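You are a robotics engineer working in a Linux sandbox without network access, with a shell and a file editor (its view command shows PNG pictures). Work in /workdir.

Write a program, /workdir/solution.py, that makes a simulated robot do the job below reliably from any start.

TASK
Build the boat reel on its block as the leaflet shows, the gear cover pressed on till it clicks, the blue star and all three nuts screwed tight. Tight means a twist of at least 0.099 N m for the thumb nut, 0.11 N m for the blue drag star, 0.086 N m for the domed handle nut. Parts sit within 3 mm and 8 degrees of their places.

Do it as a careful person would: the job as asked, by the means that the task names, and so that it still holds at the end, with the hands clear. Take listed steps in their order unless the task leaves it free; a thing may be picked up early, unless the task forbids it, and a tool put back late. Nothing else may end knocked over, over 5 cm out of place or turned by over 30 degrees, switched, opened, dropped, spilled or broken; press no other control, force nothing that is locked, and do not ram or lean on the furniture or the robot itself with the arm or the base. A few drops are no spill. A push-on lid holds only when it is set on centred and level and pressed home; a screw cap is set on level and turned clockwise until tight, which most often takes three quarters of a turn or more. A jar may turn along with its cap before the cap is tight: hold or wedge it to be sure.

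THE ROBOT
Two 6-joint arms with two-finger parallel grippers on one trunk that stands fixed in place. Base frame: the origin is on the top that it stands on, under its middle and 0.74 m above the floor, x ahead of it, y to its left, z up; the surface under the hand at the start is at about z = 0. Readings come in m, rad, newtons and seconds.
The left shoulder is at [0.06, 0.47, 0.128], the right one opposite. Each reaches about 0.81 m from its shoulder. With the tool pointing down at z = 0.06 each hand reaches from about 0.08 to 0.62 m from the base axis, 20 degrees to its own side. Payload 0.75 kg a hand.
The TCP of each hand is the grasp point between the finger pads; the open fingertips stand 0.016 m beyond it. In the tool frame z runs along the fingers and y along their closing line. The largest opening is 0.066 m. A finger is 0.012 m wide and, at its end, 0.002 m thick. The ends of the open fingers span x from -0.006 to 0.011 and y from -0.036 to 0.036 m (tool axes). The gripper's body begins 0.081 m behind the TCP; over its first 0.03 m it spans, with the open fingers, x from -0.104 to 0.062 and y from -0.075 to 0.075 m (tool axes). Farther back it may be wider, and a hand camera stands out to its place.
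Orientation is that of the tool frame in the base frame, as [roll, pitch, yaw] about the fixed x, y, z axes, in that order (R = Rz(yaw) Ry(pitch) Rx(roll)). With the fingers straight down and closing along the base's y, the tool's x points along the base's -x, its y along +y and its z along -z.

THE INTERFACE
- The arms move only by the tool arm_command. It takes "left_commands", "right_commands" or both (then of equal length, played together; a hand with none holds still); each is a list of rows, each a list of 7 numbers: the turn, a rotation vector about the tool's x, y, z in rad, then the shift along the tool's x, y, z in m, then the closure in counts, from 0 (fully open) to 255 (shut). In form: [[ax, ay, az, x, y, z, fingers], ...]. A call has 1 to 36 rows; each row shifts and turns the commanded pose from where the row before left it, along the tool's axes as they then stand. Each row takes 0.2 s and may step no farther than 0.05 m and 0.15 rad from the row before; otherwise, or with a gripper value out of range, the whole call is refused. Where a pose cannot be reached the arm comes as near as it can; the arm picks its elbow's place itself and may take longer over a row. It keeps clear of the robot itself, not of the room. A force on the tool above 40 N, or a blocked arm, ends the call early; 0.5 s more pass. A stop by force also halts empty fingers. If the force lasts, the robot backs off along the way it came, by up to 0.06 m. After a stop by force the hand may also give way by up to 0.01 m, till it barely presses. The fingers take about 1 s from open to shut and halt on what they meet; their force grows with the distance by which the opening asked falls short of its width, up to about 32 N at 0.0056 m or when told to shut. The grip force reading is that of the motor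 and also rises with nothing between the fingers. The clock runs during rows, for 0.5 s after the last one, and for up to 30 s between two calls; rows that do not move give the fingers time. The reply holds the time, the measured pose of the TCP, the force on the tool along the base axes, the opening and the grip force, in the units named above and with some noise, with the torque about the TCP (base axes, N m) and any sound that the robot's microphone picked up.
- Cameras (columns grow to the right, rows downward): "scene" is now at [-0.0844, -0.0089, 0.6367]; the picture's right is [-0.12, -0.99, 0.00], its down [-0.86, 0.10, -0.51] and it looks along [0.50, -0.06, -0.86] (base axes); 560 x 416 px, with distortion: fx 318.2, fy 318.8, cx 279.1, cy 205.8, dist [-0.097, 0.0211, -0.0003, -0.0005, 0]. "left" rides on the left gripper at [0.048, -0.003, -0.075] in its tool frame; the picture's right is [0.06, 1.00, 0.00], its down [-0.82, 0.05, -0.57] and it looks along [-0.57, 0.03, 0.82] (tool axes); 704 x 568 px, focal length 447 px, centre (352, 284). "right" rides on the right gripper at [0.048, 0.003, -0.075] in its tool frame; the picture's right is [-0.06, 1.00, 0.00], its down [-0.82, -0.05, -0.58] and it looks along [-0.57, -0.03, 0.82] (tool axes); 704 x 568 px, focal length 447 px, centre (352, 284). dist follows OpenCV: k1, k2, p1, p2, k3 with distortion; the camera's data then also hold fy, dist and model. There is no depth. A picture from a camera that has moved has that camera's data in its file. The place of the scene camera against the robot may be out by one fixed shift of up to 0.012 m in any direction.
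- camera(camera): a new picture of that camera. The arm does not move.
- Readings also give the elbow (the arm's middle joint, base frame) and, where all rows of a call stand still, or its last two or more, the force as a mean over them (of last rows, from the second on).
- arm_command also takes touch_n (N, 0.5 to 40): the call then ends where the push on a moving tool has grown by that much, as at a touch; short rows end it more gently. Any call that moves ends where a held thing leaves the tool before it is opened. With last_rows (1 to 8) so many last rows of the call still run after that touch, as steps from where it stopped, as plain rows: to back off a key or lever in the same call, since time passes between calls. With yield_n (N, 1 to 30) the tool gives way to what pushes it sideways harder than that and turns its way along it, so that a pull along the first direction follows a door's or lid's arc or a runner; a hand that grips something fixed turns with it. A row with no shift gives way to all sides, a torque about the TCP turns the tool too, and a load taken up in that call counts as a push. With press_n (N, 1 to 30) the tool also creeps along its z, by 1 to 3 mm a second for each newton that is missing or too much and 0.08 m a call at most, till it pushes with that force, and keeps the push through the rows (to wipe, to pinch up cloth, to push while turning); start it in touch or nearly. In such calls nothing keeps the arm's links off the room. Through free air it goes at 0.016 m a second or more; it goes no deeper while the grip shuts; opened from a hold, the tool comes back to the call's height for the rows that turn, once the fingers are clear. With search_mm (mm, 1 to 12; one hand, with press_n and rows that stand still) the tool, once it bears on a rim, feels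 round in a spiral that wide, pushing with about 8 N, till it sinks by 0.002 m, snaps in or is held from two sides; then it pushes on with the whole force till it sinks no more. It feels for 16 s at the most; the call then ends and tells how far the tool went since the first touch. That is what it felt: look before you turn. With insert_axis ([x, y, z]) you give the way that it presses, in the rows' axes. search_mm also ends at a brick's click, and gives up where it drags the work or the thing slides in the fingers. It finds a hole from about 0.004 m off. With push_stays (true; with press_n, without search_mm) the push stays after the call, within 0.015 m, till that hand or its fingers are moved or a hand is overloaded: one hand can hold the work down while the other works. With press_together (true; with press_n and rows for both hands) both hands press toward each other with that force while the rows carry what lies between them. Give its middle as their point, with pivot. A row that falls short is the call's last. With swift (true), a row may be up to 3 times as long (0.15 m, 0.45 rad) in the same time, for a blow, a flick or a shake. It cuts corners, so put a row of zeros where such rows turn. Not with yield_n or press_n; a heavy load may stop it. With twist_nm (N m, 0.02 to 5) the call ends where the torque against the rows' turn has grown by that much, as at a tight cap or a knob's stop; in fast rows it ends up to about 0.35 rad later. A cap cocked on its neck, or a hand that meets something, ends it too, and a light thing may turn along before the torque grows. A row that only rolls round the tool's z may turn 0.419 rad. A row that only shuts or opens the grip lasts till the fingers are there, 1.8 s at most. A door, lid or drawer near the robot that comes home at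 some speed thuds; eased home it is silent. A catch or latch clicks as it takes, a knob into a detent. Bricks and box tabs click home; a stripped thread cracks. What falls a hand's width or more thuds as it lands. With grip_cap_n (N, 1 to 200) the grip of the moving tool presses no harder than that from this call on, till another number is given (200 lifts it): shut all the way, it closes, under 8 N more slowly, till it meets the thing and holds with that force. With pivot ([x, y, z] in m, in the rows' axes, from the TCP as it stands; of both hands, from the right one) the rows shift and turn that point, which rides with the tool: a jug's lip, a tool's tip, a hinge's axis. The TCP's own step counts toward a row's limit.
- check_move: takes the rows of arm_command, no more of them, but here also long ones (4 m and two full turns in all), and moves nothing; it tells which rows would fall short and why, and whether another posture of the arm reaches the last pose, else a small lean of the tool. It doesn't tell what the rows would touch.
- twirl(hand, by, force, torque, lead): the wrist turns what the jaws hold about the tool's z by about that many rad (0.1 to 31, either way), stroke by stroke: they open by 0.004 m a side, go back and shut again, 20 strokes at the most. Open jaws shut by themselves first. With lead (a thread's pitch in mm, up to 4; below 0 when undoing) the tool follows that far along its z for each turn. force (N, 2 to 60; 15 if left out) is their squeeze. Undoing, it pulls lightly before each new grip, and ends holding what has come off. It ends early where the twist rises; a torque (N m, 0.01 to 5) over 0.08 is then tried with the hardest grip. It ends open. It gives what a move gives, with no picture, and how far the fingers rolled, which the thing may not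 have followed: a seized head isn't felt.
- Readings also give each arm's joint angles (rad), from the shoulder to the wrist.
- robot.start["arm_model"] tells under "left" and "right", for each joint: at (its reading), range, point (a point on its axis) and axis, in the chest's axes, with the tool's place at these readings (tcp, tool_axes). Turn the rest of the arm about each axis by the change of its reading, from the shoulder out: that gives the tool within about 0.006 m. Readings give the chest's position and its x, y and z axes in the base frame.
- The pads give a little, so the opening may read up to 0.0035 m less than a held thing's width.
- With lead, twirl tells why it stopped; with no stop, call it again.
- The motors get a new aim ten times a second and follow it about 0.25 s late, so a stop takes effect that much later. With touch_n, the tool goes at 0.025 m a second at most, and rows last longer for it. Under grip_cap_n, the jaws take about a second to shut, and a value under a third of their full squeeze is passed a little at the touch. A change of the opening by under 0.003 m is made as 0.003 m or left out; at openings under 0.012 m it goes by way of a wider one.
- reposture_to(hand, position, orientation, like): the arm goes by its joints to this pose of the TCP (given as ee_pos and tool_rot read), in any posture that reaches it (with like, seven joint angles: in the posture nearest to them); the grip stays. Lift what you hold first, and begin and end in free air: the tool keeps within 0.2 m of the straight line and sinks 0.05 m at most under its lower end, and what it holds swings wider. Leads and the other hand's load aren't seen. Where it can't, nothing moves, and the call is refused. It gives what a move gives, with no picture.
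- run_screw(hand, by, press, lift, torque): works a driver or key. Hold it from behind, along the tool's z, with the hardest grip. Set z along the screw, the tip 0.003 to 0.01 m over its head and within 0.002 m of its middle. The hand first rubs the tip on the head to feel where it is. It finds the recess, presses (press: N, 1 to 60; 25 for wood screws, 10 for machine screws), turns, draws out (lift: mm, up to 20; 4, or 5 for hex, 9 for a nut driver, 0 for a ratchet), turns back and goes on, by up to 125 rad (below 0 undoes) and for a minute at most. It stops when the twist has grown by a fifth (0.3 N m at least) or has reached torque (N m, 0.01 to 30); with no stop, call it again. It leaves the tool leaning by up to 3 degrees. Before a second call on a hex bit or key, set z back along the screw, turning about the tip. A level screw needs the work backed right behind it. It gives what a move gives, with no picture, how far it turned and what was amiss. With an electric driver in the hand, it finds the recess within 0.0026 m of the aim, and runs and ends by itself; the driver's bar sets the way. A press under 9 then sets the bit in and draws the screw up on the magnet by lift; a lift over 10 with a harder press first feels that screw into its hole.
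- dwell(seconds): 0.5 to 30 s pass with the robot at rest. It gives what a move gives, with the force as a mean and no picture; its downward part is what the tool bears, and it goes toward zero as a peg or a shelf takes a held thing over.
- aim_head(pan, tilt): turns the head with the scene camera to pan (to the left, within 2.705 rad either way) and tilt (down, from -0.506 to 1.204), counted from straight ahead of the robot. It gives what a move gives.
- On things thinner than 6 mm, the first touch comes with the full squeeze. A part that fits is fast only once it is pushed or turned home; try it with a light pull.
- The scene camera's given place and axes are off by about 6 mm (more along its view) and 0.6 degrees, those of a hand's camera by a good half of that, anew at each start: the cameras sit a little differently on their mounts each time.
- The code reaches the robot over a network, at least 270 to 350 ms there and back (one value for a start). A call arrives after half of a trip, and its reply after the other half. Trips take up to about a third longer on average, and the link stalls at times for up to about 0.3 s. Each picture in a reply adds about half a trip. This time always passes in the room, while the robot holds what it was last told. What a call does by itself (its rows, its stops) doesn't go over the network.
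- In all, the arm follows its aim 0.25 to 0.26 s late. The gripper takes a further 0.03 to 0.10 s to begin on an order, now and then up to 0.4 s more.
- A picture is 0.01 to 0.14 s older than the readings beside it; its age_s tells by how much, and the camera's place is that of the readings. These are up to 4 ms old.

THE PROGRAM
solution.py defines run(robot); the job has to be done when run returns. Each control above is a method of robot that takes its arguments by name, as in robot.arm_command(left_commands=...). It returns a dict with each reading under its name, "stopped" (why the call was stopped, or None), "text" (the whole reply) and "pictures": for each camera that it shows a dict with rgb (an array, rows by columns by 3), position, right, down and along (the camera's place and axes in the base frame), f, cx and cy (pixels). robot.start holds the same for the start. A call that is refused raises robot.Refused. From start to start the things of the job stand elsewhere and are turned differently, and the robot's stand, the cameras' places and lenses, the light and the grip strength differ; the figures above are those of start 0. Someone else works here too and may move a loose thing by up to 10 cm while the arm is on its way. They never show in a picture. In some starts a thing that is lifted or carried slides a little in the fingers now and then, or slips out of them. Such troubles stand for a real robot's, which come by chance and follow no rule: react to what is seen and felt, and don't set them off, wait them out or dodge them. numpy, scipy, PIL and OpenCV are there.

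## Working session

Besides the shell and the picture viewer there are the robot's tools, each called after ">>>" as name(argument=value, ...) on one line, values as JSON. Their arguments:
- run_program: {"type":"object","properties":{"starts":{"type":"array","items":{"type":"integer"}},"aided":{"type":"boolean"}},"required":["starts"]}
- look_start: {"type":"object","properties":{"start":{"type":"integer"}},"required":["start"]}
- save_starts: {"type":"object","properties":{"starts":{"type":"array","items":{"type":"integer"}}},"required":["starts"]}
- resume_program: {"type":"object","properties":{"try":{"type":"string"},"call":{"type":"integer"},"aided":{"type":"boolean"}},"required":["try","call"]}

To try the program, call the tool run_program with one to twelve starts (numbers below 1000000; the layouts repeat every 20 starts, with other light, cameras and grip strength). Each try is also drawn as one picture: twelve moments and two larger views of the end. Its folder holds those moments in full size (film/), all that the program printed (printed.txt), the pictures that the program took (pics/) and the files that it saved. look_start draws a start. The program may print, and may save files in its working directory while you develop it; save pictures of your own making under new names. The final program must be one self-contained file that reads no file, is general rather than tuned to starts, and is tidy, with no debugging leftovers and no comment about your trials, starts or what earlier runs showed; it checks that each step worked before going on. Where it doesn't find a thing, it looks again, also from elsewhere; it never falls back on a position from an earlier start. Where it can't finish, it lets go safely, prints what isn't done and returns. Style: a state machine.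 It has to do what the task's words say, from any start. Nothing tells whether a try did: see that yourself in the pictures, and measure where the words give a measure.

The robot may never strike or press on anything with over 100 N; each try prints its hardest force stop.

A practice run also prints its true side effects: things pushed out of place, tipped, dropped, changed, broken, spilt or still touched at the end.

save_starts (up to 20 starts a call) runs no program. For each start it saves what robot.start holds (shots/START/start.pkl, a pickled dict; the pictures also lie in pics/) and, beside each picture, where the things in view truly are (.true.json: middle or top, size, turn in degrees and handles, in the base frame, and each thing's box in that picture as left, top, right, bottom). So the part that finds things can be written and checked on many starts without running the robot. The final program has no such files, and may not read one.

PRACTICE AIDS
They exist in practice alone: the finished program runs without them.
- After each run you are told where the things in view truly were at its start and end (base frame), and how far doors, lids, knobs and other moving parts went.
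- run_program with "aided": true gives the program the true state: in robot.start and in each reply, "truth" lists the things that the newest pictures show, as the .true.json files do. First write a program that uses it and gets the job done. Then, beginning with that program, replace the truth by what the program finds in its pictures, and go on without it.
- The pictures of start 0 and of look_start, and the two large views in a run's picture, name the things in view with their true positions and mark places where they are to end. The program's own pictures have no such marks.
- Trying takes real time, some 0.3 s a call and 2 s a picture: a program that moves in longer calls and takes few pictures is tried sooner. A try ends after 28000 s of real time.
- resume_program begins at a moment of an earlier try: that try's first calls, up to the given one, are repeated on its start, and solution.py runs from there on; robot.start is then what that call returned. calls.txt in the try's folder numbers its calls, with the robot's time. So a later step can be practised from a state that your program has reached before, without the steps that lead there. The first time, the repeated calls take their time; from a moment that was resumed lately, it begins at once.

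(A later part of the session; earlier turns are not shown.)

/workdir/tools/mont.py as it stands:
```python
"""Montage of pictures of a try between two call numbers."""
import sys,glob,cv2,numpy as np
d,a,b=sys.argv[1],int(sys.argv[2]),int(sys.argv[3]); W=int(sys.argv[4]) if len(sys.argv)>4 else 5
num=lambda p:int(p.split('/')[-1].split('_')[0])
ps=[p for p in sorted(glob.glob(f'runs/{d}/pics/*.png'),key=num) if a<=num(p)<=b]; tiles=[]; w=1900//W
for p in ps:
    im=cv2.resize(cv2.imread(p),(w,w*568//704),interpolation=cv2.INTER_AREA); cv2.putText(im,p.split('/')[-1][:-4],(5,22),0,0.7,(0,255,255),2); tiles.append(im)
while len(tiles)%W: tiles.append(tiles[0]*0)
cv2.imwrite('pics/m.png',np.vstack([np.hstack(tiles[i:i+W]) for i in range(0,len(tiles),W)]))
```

View /workdir/pics/m.png

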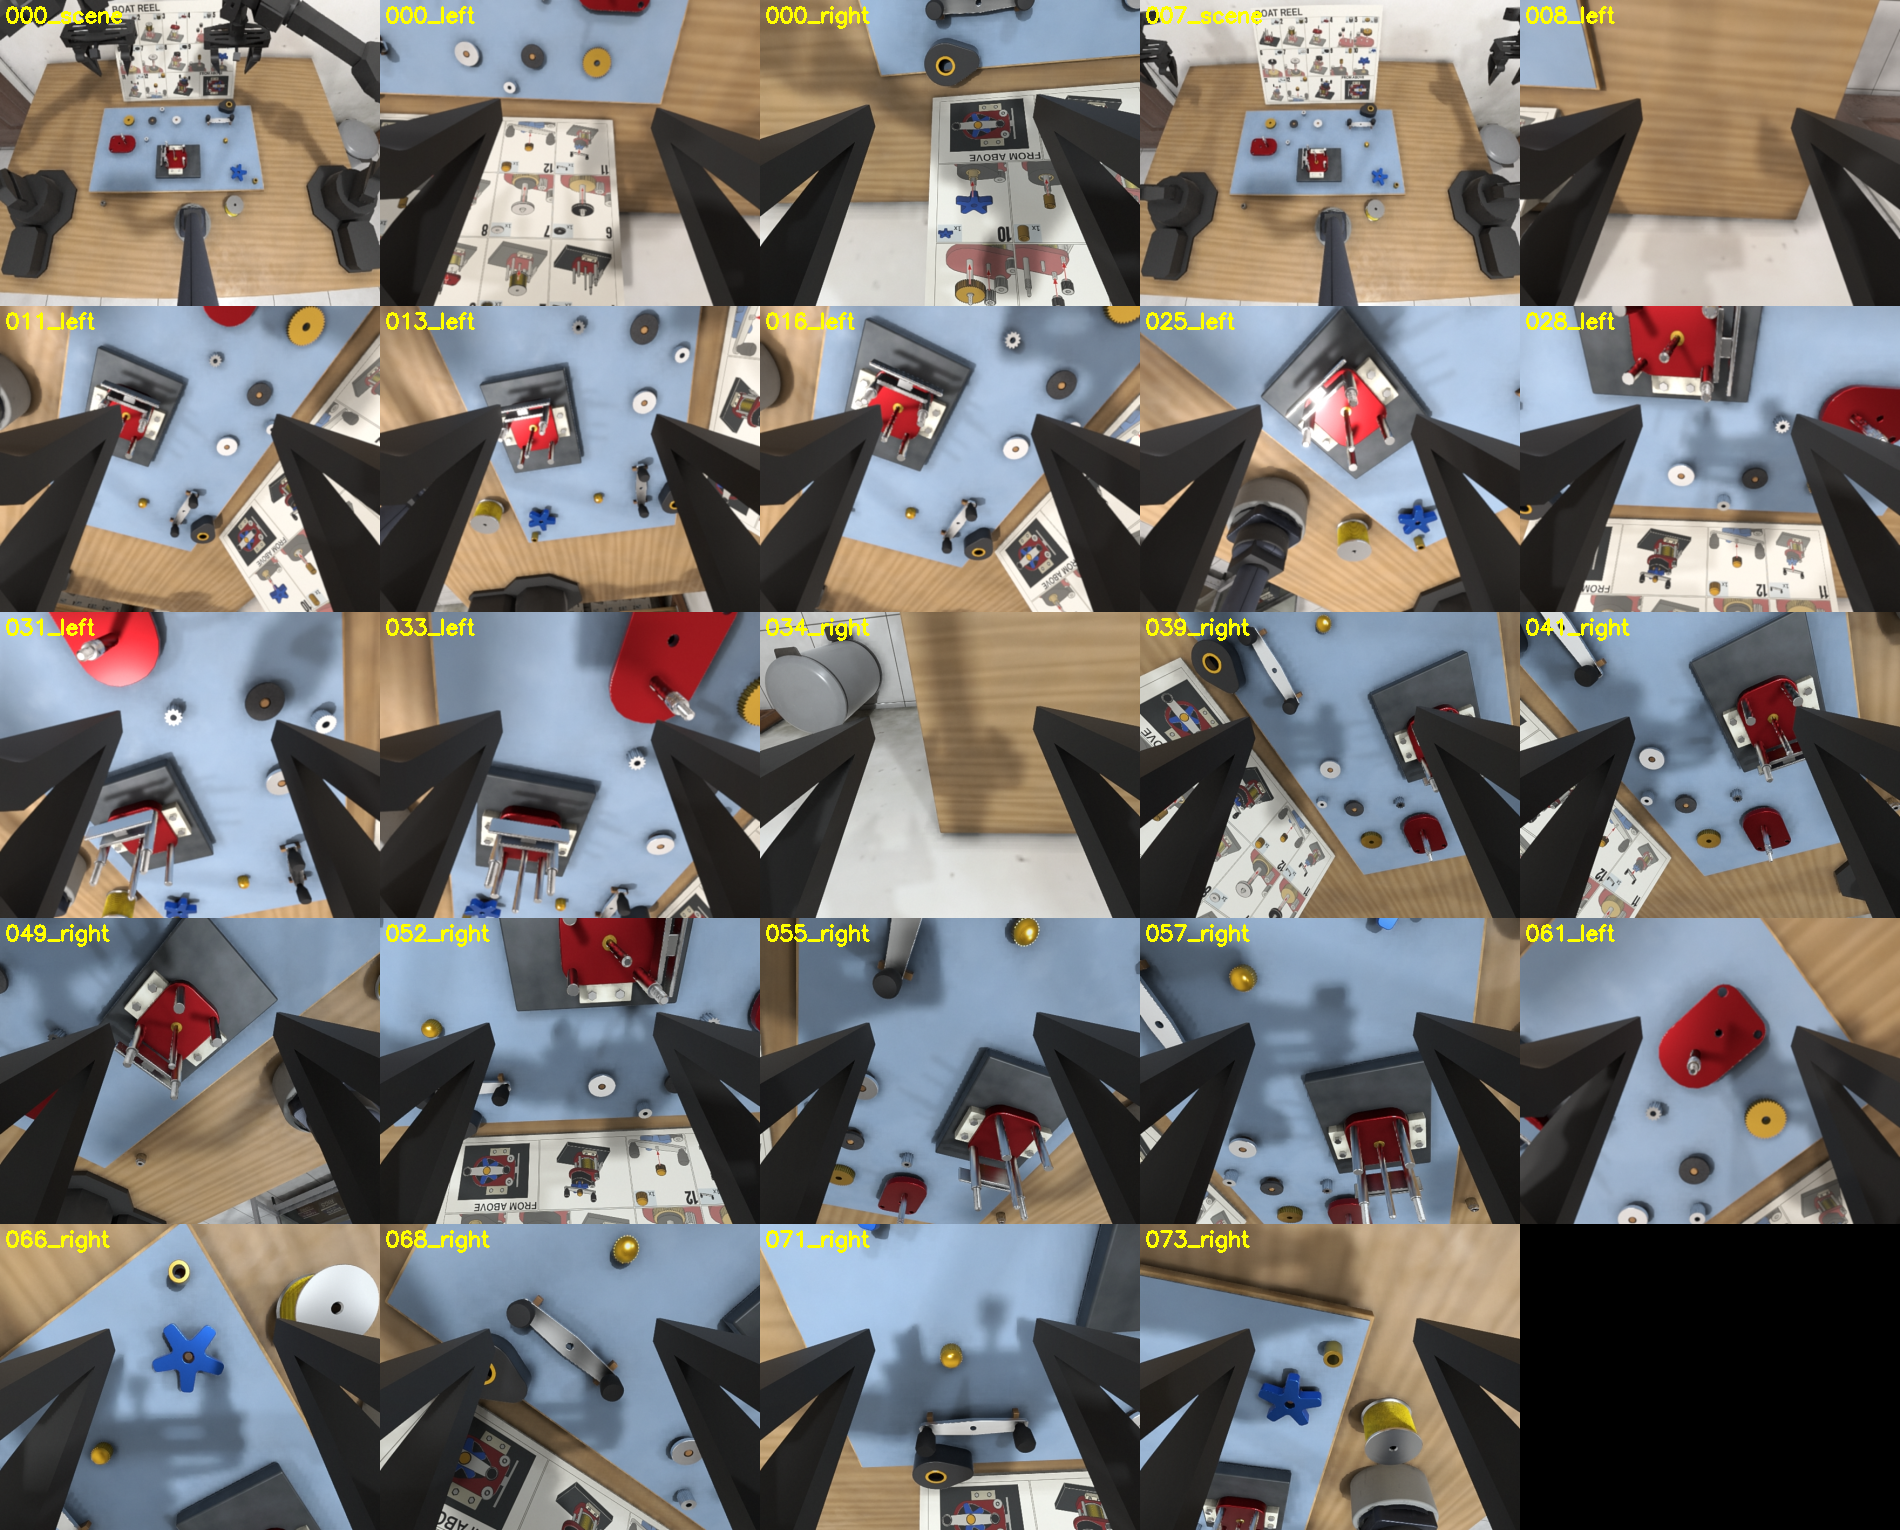

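```bash
cd /workdir; python tools/mont.py 041_start128 76 200 8; cp pics/m.png pics/m1.png; python tools/mont.py 041_start128 201 345 8;  cp pics/m.png pics/m2.png; cat src/65_search.py
```

```text
# ---------------------------------------------------------------- searching the table

def clear_best(found):
    """The best of the sightings at one place, if it is good and no different one comes near it."""
    best = max(found, key=lambda sighting: sighting.evidence, default=None)
    if best and best.worth > LIKELY and all(other.evidence < 0.55 * best.evidence for other in found if best.differs(other)):
        return best
    return None


class Search:
    """Looks for the parts that are missing: where they are expected, then wherever something stands out."""

    def __init__(self, cell, near=None, thorough=False):
        self.cell, self.near, self.thorough, self.terrain = cell, near, thorough, cell.terrain()
        self.views, self.seen, self.leads, self.places, self.examined = [], [], [], [], []
        x, y = np.meshgrid(np.arange(-0.32, 0.24, 0.01), np.arange(-0.46, 0.461, 0.01), indexing="ij")
        self.grid = np.stack([x, y, 0 * x], axis=-1)
        self.grid[..., 2] = np.minimum(self.terrain.height(self.grid), BOARD_TOP) + 8 * MM
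        self.chances = self.chance(self.grid)

    def chance(self, points):
        """How likely a part is to lie at the points."""
        chance = np.exp(-np.linalg.norm(np.maximum(np.abs(points[..., :2]) - BOARD_HALF - 0.05, 0), axis=-1) / 0.04)
        if self.near is not None:
            chance += 20 * np.exp(-np.sum((points - self.near)[..., :2] ** 2, axis=-1) / (2 * 0.07 ** 2))
        return chance * (self.terrain.height(points) < 0.17) * (self.cell.base.inv()(points)[..., 0] > -0.04)

    def chosen(self):
        """The sightings that account best for the missing parts, one at each place."""
        options = [[max((s for s in found if s.kind is kind and s.worth > LIKELY), key=lambda s: s.evidence, default=None)
                    for kind in self.cell.missing] for found in self.places]
        values = np.array([[s.evidence if s else 0 for s in row] for row in options]).reshape(len(options), len(self.cell.missing))
        values *= values > 0.5 * values.max(axis=1, keepdims=True, initial=0)
        return [options[i][j] for i, j in zip(*linear_sum_assignment(-values)) if values[i, j] > 0]

    def note(self, found, views):
        """Keep the sightings at one place, and see what stands out beside it."""
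        if any(sighting.worth > LIKELY for sighting in found):
            self.places.append(found)
            self.terrain = self.cell.terrain(more=self.chosen())
            self.leads += [(bold, point, view) for view in views for bold, _, point in self.spots(view)[:12]]

    def study(self, view):
        """Note which places a picture shows, and what in it is worth a closer look."""
        shown = np.linalg.norm(self.grid - view.pose.p, axis=-1) < 0.35
        for shift in ((8, 0, 0), (-8, 0, 0), (0, 8, 0), (0, -8, 0)):
            shown &= view.shows(*view.project(self.grid + np.array(shift) * MM))
        self.seen.append((view.pose.p, shown))
        self.leads += [(bold, point, view) for bold, _, point in self.spots(view)[:12]]
        self.views = self.views[-11:] + [view]

    def unseen(self):
        """For each place of the grid, the chance that a part lies there and has not been in view."""
        chances = self.chances.copy()
        for eye, shown in self.seen:
            chances[shown] *= np.where(self.terrain.covers(eye, self.grid[shown]), 1, 0.03)
        return chances

    def spots(self, view):
        """Boldness, pixel and place of what stands out. A thorough search looks on top of known things as well."""
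        spots = spots_in(view, Terrain(self.cell.ground, []) if self.thorough else self.terrain)
        return [(bold, pixel, view.on_level(pixel, self.terrain.height(view.on_level(pixel, BOARD_TOP)) * 0.5 + BOARD_TOP))
                for bold, pixel in spots]

    def peek(self, point, distance, shun=()):
        view = self.cell.peek(point, distance, self.terrain, [view.pose.p for view in shun])
        if view:
            self.study(view)
        return view

    def lacks(self, kind):
        """Whether a part of this kind is missing and not clearly sighted yet."""
        return self.cell.missing.count(kind) > [best.kind for best in map(clear_best, self.places) if best].count(kind)

    def expect(self, kind, host, places):
        """See whether a part is at one of these places on the host, which lie close together."""
        point, known = (host.pose * places[0])(kind.middle), self.cell.bodies()
        around = point + kind.size / 2 * np.vstack([np.eye(3), -np.eye(3)])
        views = sorted((view for view in self.views if view.shows(*view.project(around)).all()),
                       key=lambda view: np.linalg.norm(view.pose.p - point))[:2]
        for peeks in range(3):
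            poses = [host.pose * place for place in places if len(views) == 2]
            fits = [(Sighting(kind, pose, self.near is not None, views, known), pose) for pose in poses]
            found = [sighting for sighting, pose in fits if abs(sighting.pose.p[2] - pose.p[2]) < SEATED]
            if clear_best(found) or peeks == 2:
                return self.note(found, [])
            views = [view for view in [self.peek(point, NEAR, views[:1])] if view] + views[:1]

    def follow(self, point, source):
        """Look closely at a place, from several sides if need be."""
        views, found, known = [source], [], [*self.cell.bodies(), *self.chosen()]
        kinds = [kind for kind in dict.fromkeys(self.cell.missing) if self.lacks(kind)]
        aim, best = point, None
        for _ in range(3):
            view = self.peek(aim, NEAR, views)
            if not view:
                break
            views.insert(0, view)
            found = [Sighting(old.kind, old.pose, old.tipped, views[:3], known) for old in found if old.worth > FAINT]
            pixels = [pixel for _, pixel, place in self.spots(view) if np.linalg.norm((place - aim)[:2]) < 0.025]
            for pixel in pixels[:3]:
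                if not clear_best(found):
                    found += [sighting for kind in kinds for sighting in sightings(kind, pixel, views[:3], self.terrain, known)]
                best = max(found, key=lambda sighting: sighting.evidence, default=None)
                found = [sighting for sighting in found if np.linalg.norm(sighting.middle - best.middle) < best.kind.size]
            if not best or best.worth < FAINT or clear_best(found):
                break
            aim = best.middle
        self.examined.append((point, 4 * MM if clear_best(found) else 12 * MM))
        self.note(found, views)

    def next_lead(self, least):
        """The best lead of at least that boldness that nothing accounts for yet."""
        chosen, here = self.chosen(), self.cell.working.pose.p

        def is_open(point, view):
            beyond = point + 0.03 * unit(point - view.pose.p)
            return (self.chance(point) > 0.03 and all(np.linalg.norm((point - place)[:2]) > reach for place, reach in self.examined)
                    and not any(sighting.hides(view.pose.p, beyond[None], 3 * MM)[0] for sighting in chosen))

        self.leads = [lead for lead in self.leads if is_open(*lead[1:])]
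        return max((lead for lead in self.leads if lead[0] > least), default=None,
                   key=lambda lead: lead[0] - 0.5 * np.linalg.norm(lead[1] - here) + 0.02 * self.chance(lead[1]))

    def run(self):
        """Go on till all missing parts are found or nothing is left to look at, and take in what is found."""
        for _ in range(60):
            if len(self.chosen()) == len(self.cell.missing):
                break
            lead = self.next_lead(0.09)
            if not lead:
                unseen = self.unseen()
                around = cv2.GaussianBlur(unseen, (0, 0), 4, borderType=cv2.BORDER_CONSTANT)
                if around.max() > 0.04:
                    point = self.grid[np.unravel_index(np.argmax(around * unseen ** 0.1), around.shape)]
                    self.chances[np.linalg.norm(self.grid - point, axis=-1) < 0.025] *= 0.3
                    self.peek(point, FAR, self.views)
                    continue
                lead = self.next_lead(0.05)
            if not lead:
                break
            self.follow(*lead[1:])
        for sighting in self.chosen():
            self.cell.add(sighting)
```

View /workdir/pics/m1.png

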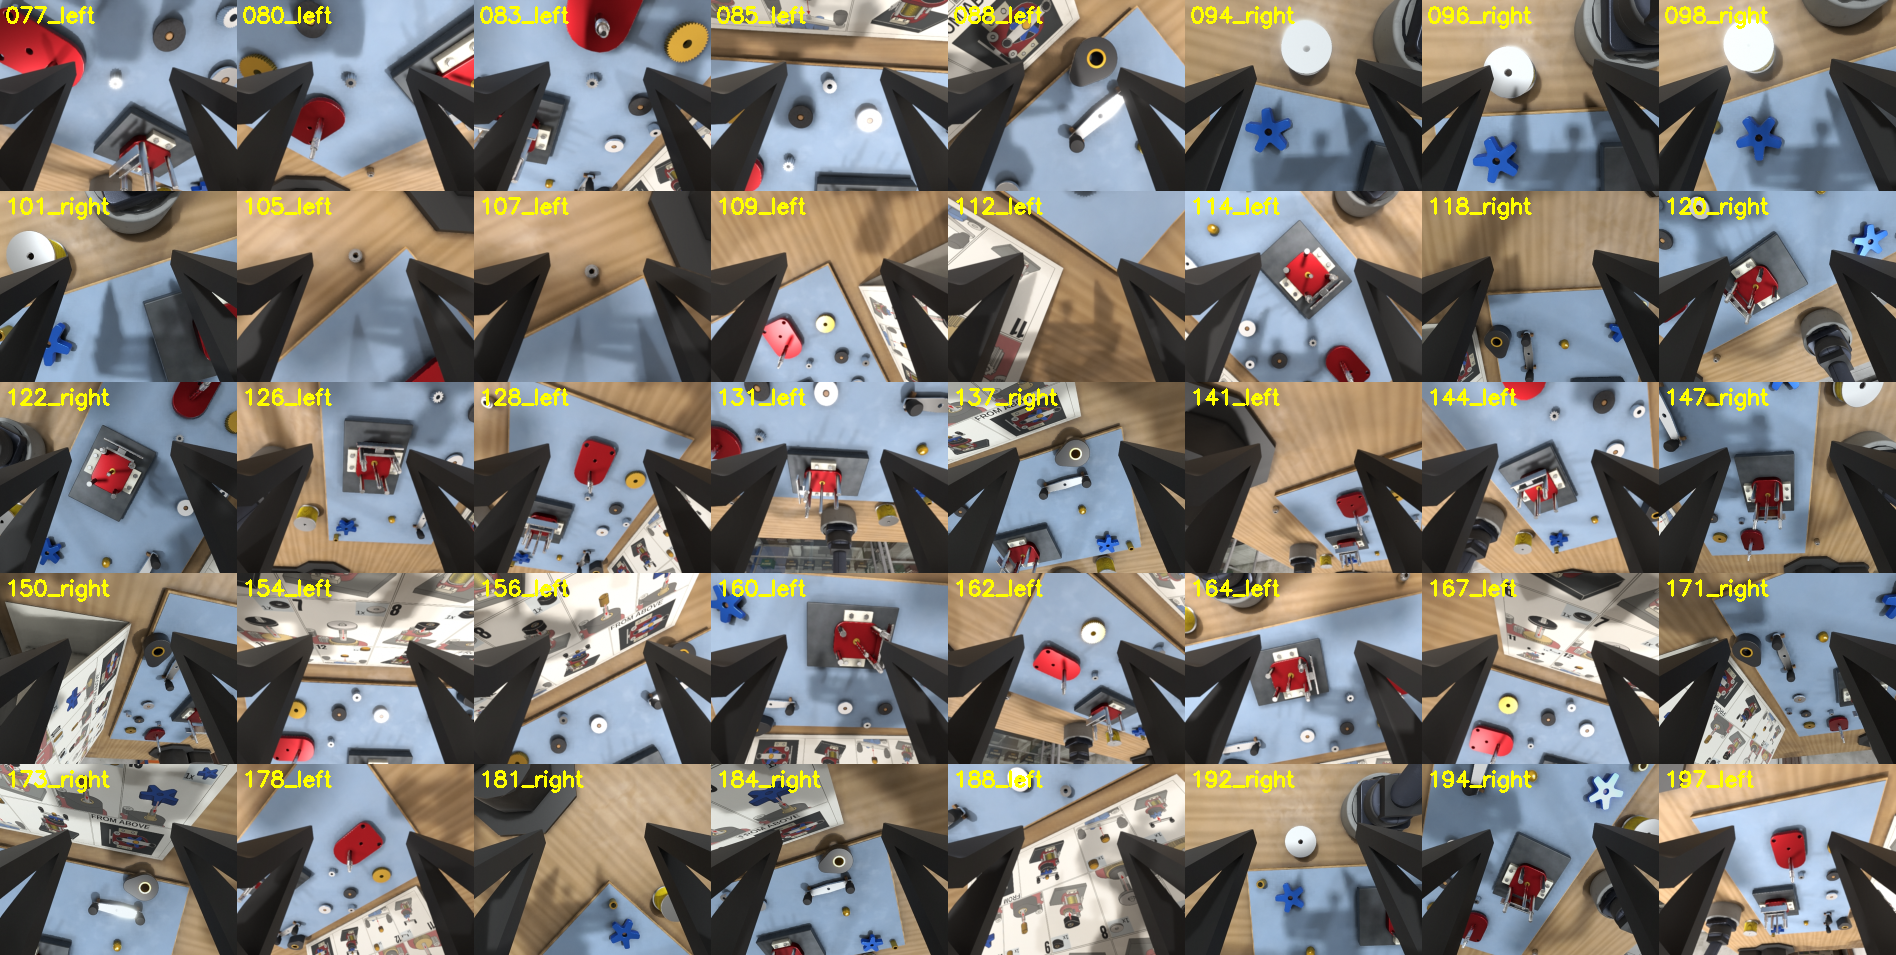

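View /workdir/pics/m2.png

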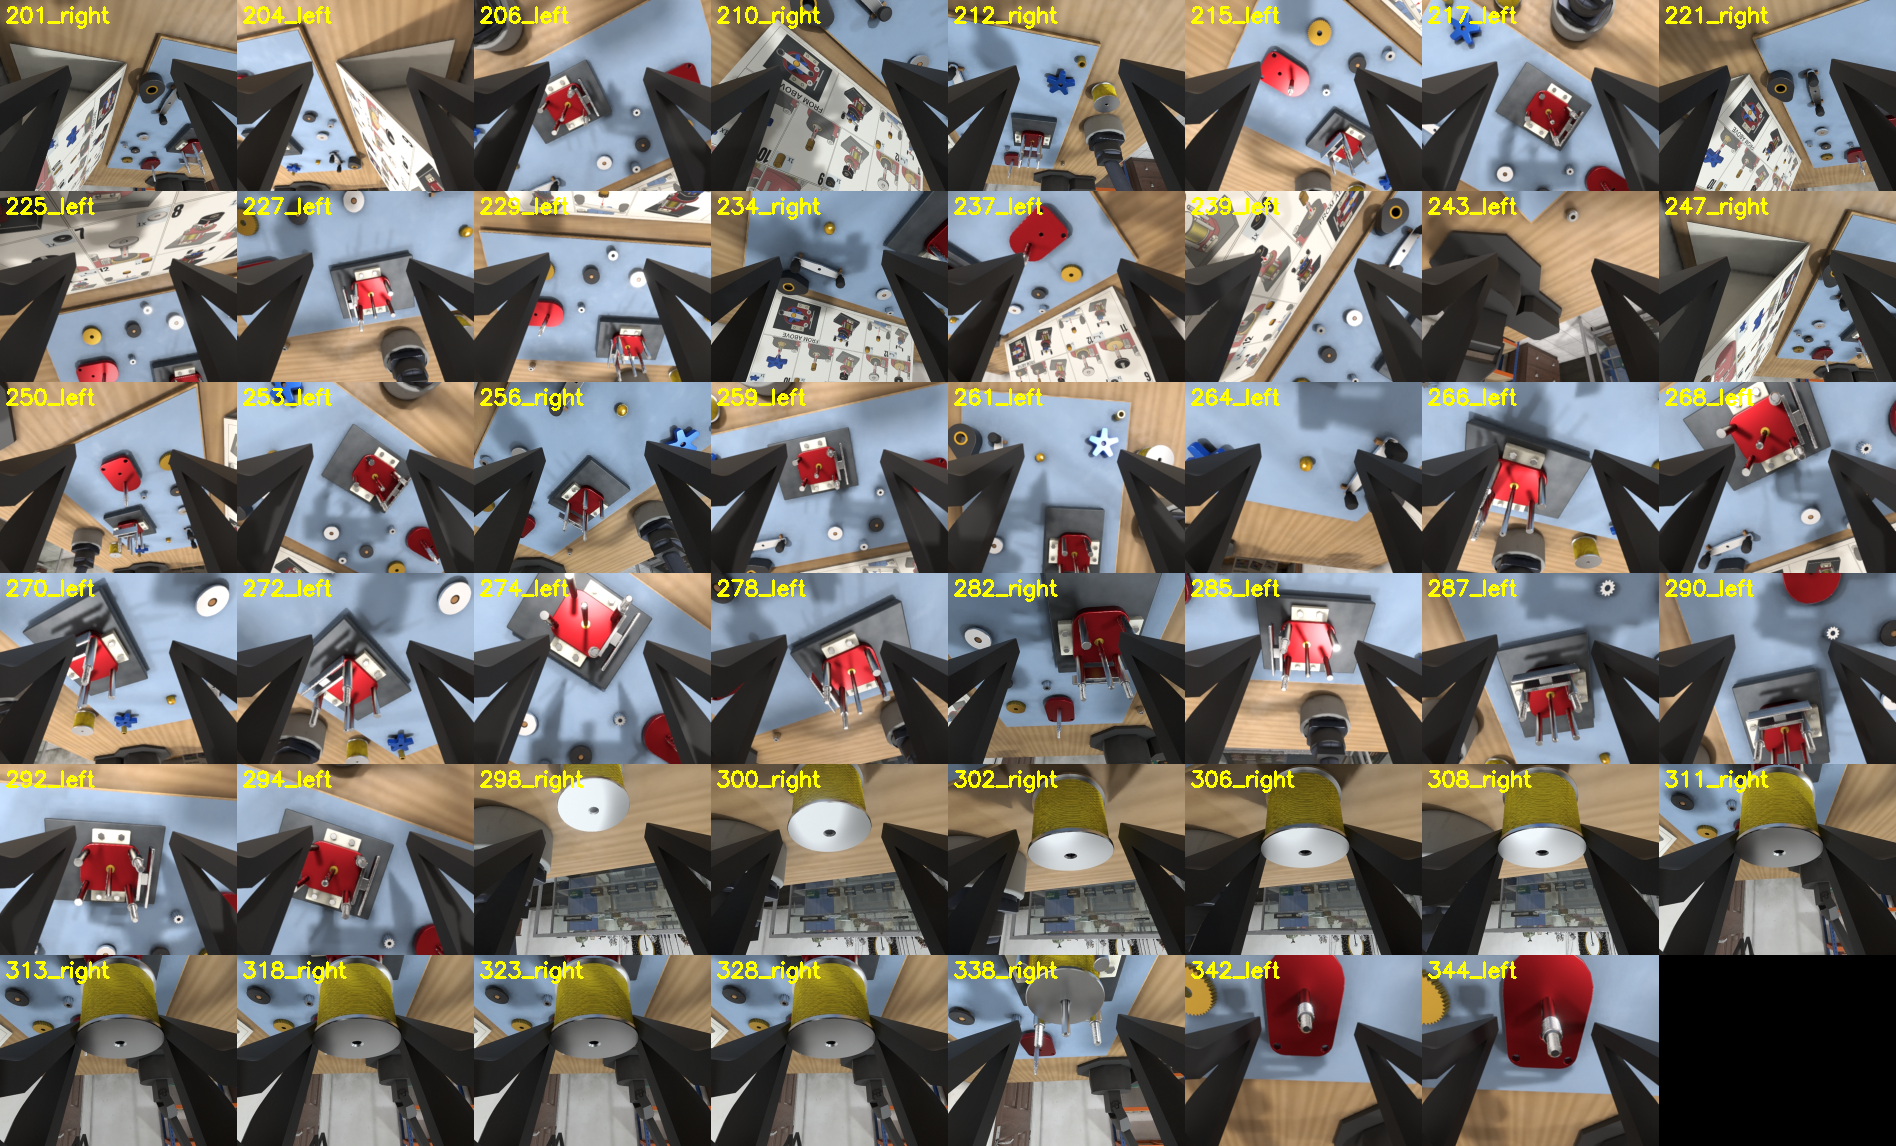

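```bash
cd /workdir; python tools/mont.py 041_start128 372 560 8; cp pics/m.png pics/m1.png; python tools/mont.py 041_start128 561 700 8;  cp pics/m.png pics/m2.png; cat src/58_find.py
```

```text
# ---------------------------------------------------------------- recognising parts

LIKELY, FAINT = 0.6, 0.45


def edge_tensor(rgb):
    """The products xx, xy and yy of the picture's relative slopes."""
    rgb = rgb.astype(np.float32)
    brightness = cv2.blur(rgb.mean(axis=2), (5, 5))[..., None] + 25
    dx, dy = (cv2.Sobel(rgb, -1, x, 1 - x) / 8 / brightness for x in (1, 0))
    return np.stack([(dx * dx).sum(axis=2), (dx * dy).sum(axis=2), (dy * dy).sum(axis=2)], axis=-1)


def spots_in(view, terrain):
    """How bold, and where, edges run in more than one direction, apart from what stands on the terrain. The boldest come first."""
    grid = np.stack(np.meshgrid(np.arange(1.5, view.width, 4), np.arange(1.5, view.height, 4)), axis=-1)
    ground = view.on_level(grid.reshape(-1, 2), 0.0)
    bare = ~terrain.covers(view.pose.p, ground) & (np.linalg.norm(ground - view.pose.p, axis=1) < 0.42)
    bare &= np.linalg.norm(np.abs(view.on_level(grid.reshape(-1, 2), BOARD_TOP)[:, :2]) - BOARD_HALF, axis=1) > 9 * MM
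    bare = cv2.resize(bare.reshape(grid.shape[:2]).astype(np.uint8), (view.width, view.height), interpolation=cv2.INTER_NEAREST)
    tensor = edge_tensor(view.rgb)
    tensor *= (cv2.erode(bare & view.free, disc(3)) / (tensor[..., 0] + tensor[..., 2] + 0.12 ** 2))[..., None]
    scale = 4 * MM * view.f / view.pose.p[2]
    xx, xy, yy = cv2.GaussianBlur(tensor, (0, 0), scale).transpose(2, 0, 1)
    bold = (xx + yy) / 2 - np.hypot((xx - yy) / 2, xy)
    peaks = np.argwhere((bold >= cv2.dilate(bold, disc(round(2.5 * scale)))) & (bold > 0.03))
    return sorted(((bold[v, u], np.array([u, v], float)) for v, u in peaks), key=lambda spot: -spot[0])


def restings(kind, turns, point, terrain):
    """How a part with one of these orientations can rest near point: its middle's height, its orientation and
    whether it is tipped off a step."""
    around = arc(0, 0, kind.radius + 5 * MM, 0, 345, 24) @ np.eye(2, 3)
    uphill, skin = terrain.height(point + around) @ around, kind.shape.skin[::5] - kind.middle
    tries = [(0, 0)]
    if np.linalg.norm(uphill) > 1e-5:
        tries += [(1, 0), (-1, 0)] + [(0, tip) for tip in (12, 24, 36) if kind.radius > 12 * MM]
    poses = {}
    for (k, turn), (slide, tip) in itertools.product(enumerate(turns), tries):
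        R = rot(np.cross(unit(uphill), UP) * tip * DEG) @ turn
        points = skin @ R.T + slide * (kind.radius + 5 * MM) * unit(uphill)
        height = (terrain.height(point + points) - points[:, 2]).max()
        poses[k, tip, round(height / (2 * MM))] = height, R, tip > 0
    return list(poses.values())


def even_places(edges, known, count):
    """Pixels on a body's bare surface, away from its edges, each with a way along which the picture should not change."""
    view, body = edges.view, edges.body
    some = slice(None, None, len(body.shape.skin) // count + 1)
    points, walls = body.pose(body.shape.skin[some]), body.shape.walls[some]
    pixels, depth = view.project(points)
    bare = view.shows(pixels, depth) & ~np.any([other.hides(view.pose.p, points, -0.5 * MM) for other in (body, *known)], axis=0)
    bare &= np.linalg.norm(pixels[:, None] - edges.pixels, axis=2).min(axis=1, initial=np.inf) > 3.5
    up = unit(view.project(points + 0.1 * MM * body.pose.R[:, 2])[0] - pixels)
    return np.vstack([pixels[bare], pixels[bare & ~walls]]), np.vstack([up[bare], up[bare & ~walls, ::-1] * [1, -1]])


class Sighting(Body):
    """A part of some kind, fitted to pictures from a guess. worth tells how well it fits them, from 0 to 1."""

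    def __init__(self, kind, pose, tipped, views, known):
        belief, views = Belief(), [copy.copy(view) for view in views]
        body = Placed(belief, kind.shape, pose, spread(1.5, 5 if tipped else 0.7, 3 if tipped else 0.4, 5))
        cameras = [Placed(belief, None, view.pose, spread(0.8, 0.1)) for view in views]
        for view, camera in zip(views, cameras):
            belief.absorb(view, camera, [body], known, widest=3)
        super().__init__(kind.shape, body.pose)
        for view, camera in zip(views, cameras):
            view.pose = camera.pose
        self.kind, self.tipped, self.middle = kind, tipped, self.pose(kind.middle)
        lengths, marks = np.array([self._fit(view, known) for view in views]).T
        self.worth = marks @ lengths / (lengths.sum() + 1) * self._colour_fit(views[0])
        self.evidence = (self.worth - FAINT) * lengths.sum() / len(views)

    def _fit(self, view, known):
        """How much of its edges the view shows, and a mark for how clearly they are there with an even surface between."""
        edges = Edges(view, self, known, 3)
        if len(edges.points) < 5:
            return 0, 0
        across, along = view.slopes(edges.pixels, edges.normals), view.slopes(edges.pixels, edges.normals[:, ::-1] * [1, -1])
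        lengths, found = edges.lengths(), edges.match(view.pose, self.pose, 1.0)[1] / edges.weights / 0.8
        found *= np.clip(across / (across + along + 1e-9) + 0.25, 0.5, 1)
        pixels, ways = even_places(edges, known, 600)
        slopes = view.slopes(pixels, ways) if len(pixels) else np.zeros(1)
        return lengths.sum(), found @ lengths / lengths.sum() - 0.25 * np.mean(slopes / (slopes + 0.07 ** 2))

    def _colour_fit(self, view):
        pixels, depth = view.project(self.pose(self.shape.skin[::7]))
        shown = view.shows(pixels, depth)
        if shown.mean() < 0.6:
            return 0.0
        brass = np.percentile(colour_cues(view.sample(pixels[shown][None])[0])[:, BRASS], 65)
        lack = {BRASS: 0.18 - brass, LIGHT: brass - 0.15, DARK: brass - 0.15}.get(self.kind.colour, 0)
        return float(np.clip(1 - 4 * lack, 0, 1))

    def differs(self, other):
        """Whether the other is another kind of part, or one that points another way."""
        along = self.pose.R[:, 2] @ other.pose.R[:, 2]
        return other.kind is not self.kind or (abs(along) if self.kind.two_ended else along) < 0.8

    def rests_on(self, terrain):
        """Whether it neither floats nor sticks in other things."""
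        points = self.pose(self.shape.skin[::3])
        return (points[:, 2] - terrain.height(points, 1)).min() < 3 * MM and np.mean(points[:, 2] < terrain.height(points) - 2 * MM) < 0.2


def sightings(kind, pixel, views, terrain, known):
    """The ways in which a part of this kind could be what the first view shows near that pixel."""
    view, half, reach = views[0], 56, 22
    point = view.on_level(pixel, terrain.height(view.on_level(pixel, BOARD_TOP)) + kind.middle[2])
    zoom = min(17 * np.linalg.norm(point - view.pose.p) / (kind.size * view.f), 1.5)
    patch = cv2.getRectSubPix(view.rgb, (round((2 * half + 1) / zoom),) * 2, tuple(pixel))
    tensor, angles = edge_tensor(cv2.resize(patch, (2 * half + 1,) * 2, interpolation=cv2.INTER_AREA)), np.arange(8) * math.pi / 8
    across = np.maximum(tensor @ np.array([np.cos(angles) ** 2, np.sin(2 * angles), np.sin(angles) ** 2], np.float32), 0)
    maps = across / (across + 0.05 ** 2) * (across / (tensor[..., :1] + tensor[..., 2:] + 1e-9)) ** 3
    windows = sliding_window_view(cv2.GaussianBlur(maps, (0, 0), 0.7), (2 * reach + 1,) * 2, axis=(0, 1))

    def responses(pixels, ways):
        """For each shift of the pixels: how clearly the picture changes there along the ways."""
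        u, v = np.clip(np.round((pixels - pixel) * zoom).astype(int) + half - reach, 0, 2 * (half - reach)).T
        return windows[v, u, np.round(np.arctan2(ways[:, 1], ways[:, 0]) * 8 / math.pi).astype(int) % 8]

    found = []
    for turns in kind.ways():
        guesses = []
        for height, R, tipped in restings(kind, turns, point, terrain):
            edges = Edges(view, Body(kind.shape, Pose(view.on_level(pixel, height) - R @ kind.middle, R)), reach=0)
            lengths, uneven = edges.lengths(), responses(*even_places(edges, (), 200))
            scores = (np.tensordot(lengths, responses(edges.pixels, edges.normals), 1) / (lengths.sum() + 2 / zoom)
                      - 0.5 * uneven.sum(axis=0) / (len(uneven) + 3))
            shift = (np.array(np.unravel_index(np.argmax(scores), scores.shape)[::-1]) - reach) / zoom
            guesses.append((scores.max(), Pose(view.on_level(pixel + shift, height) - R @ kind.middle, R), tipped))
        guesses.sort(key=lambda guess: -guess[0])
        found += [Sighting(kind, pose, tipped, views, known) for score, pose, tipped in guesses[:4] if score > 0.22]
    return [sighting for sighting in found if sighting.rests_on(terrain)]
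```

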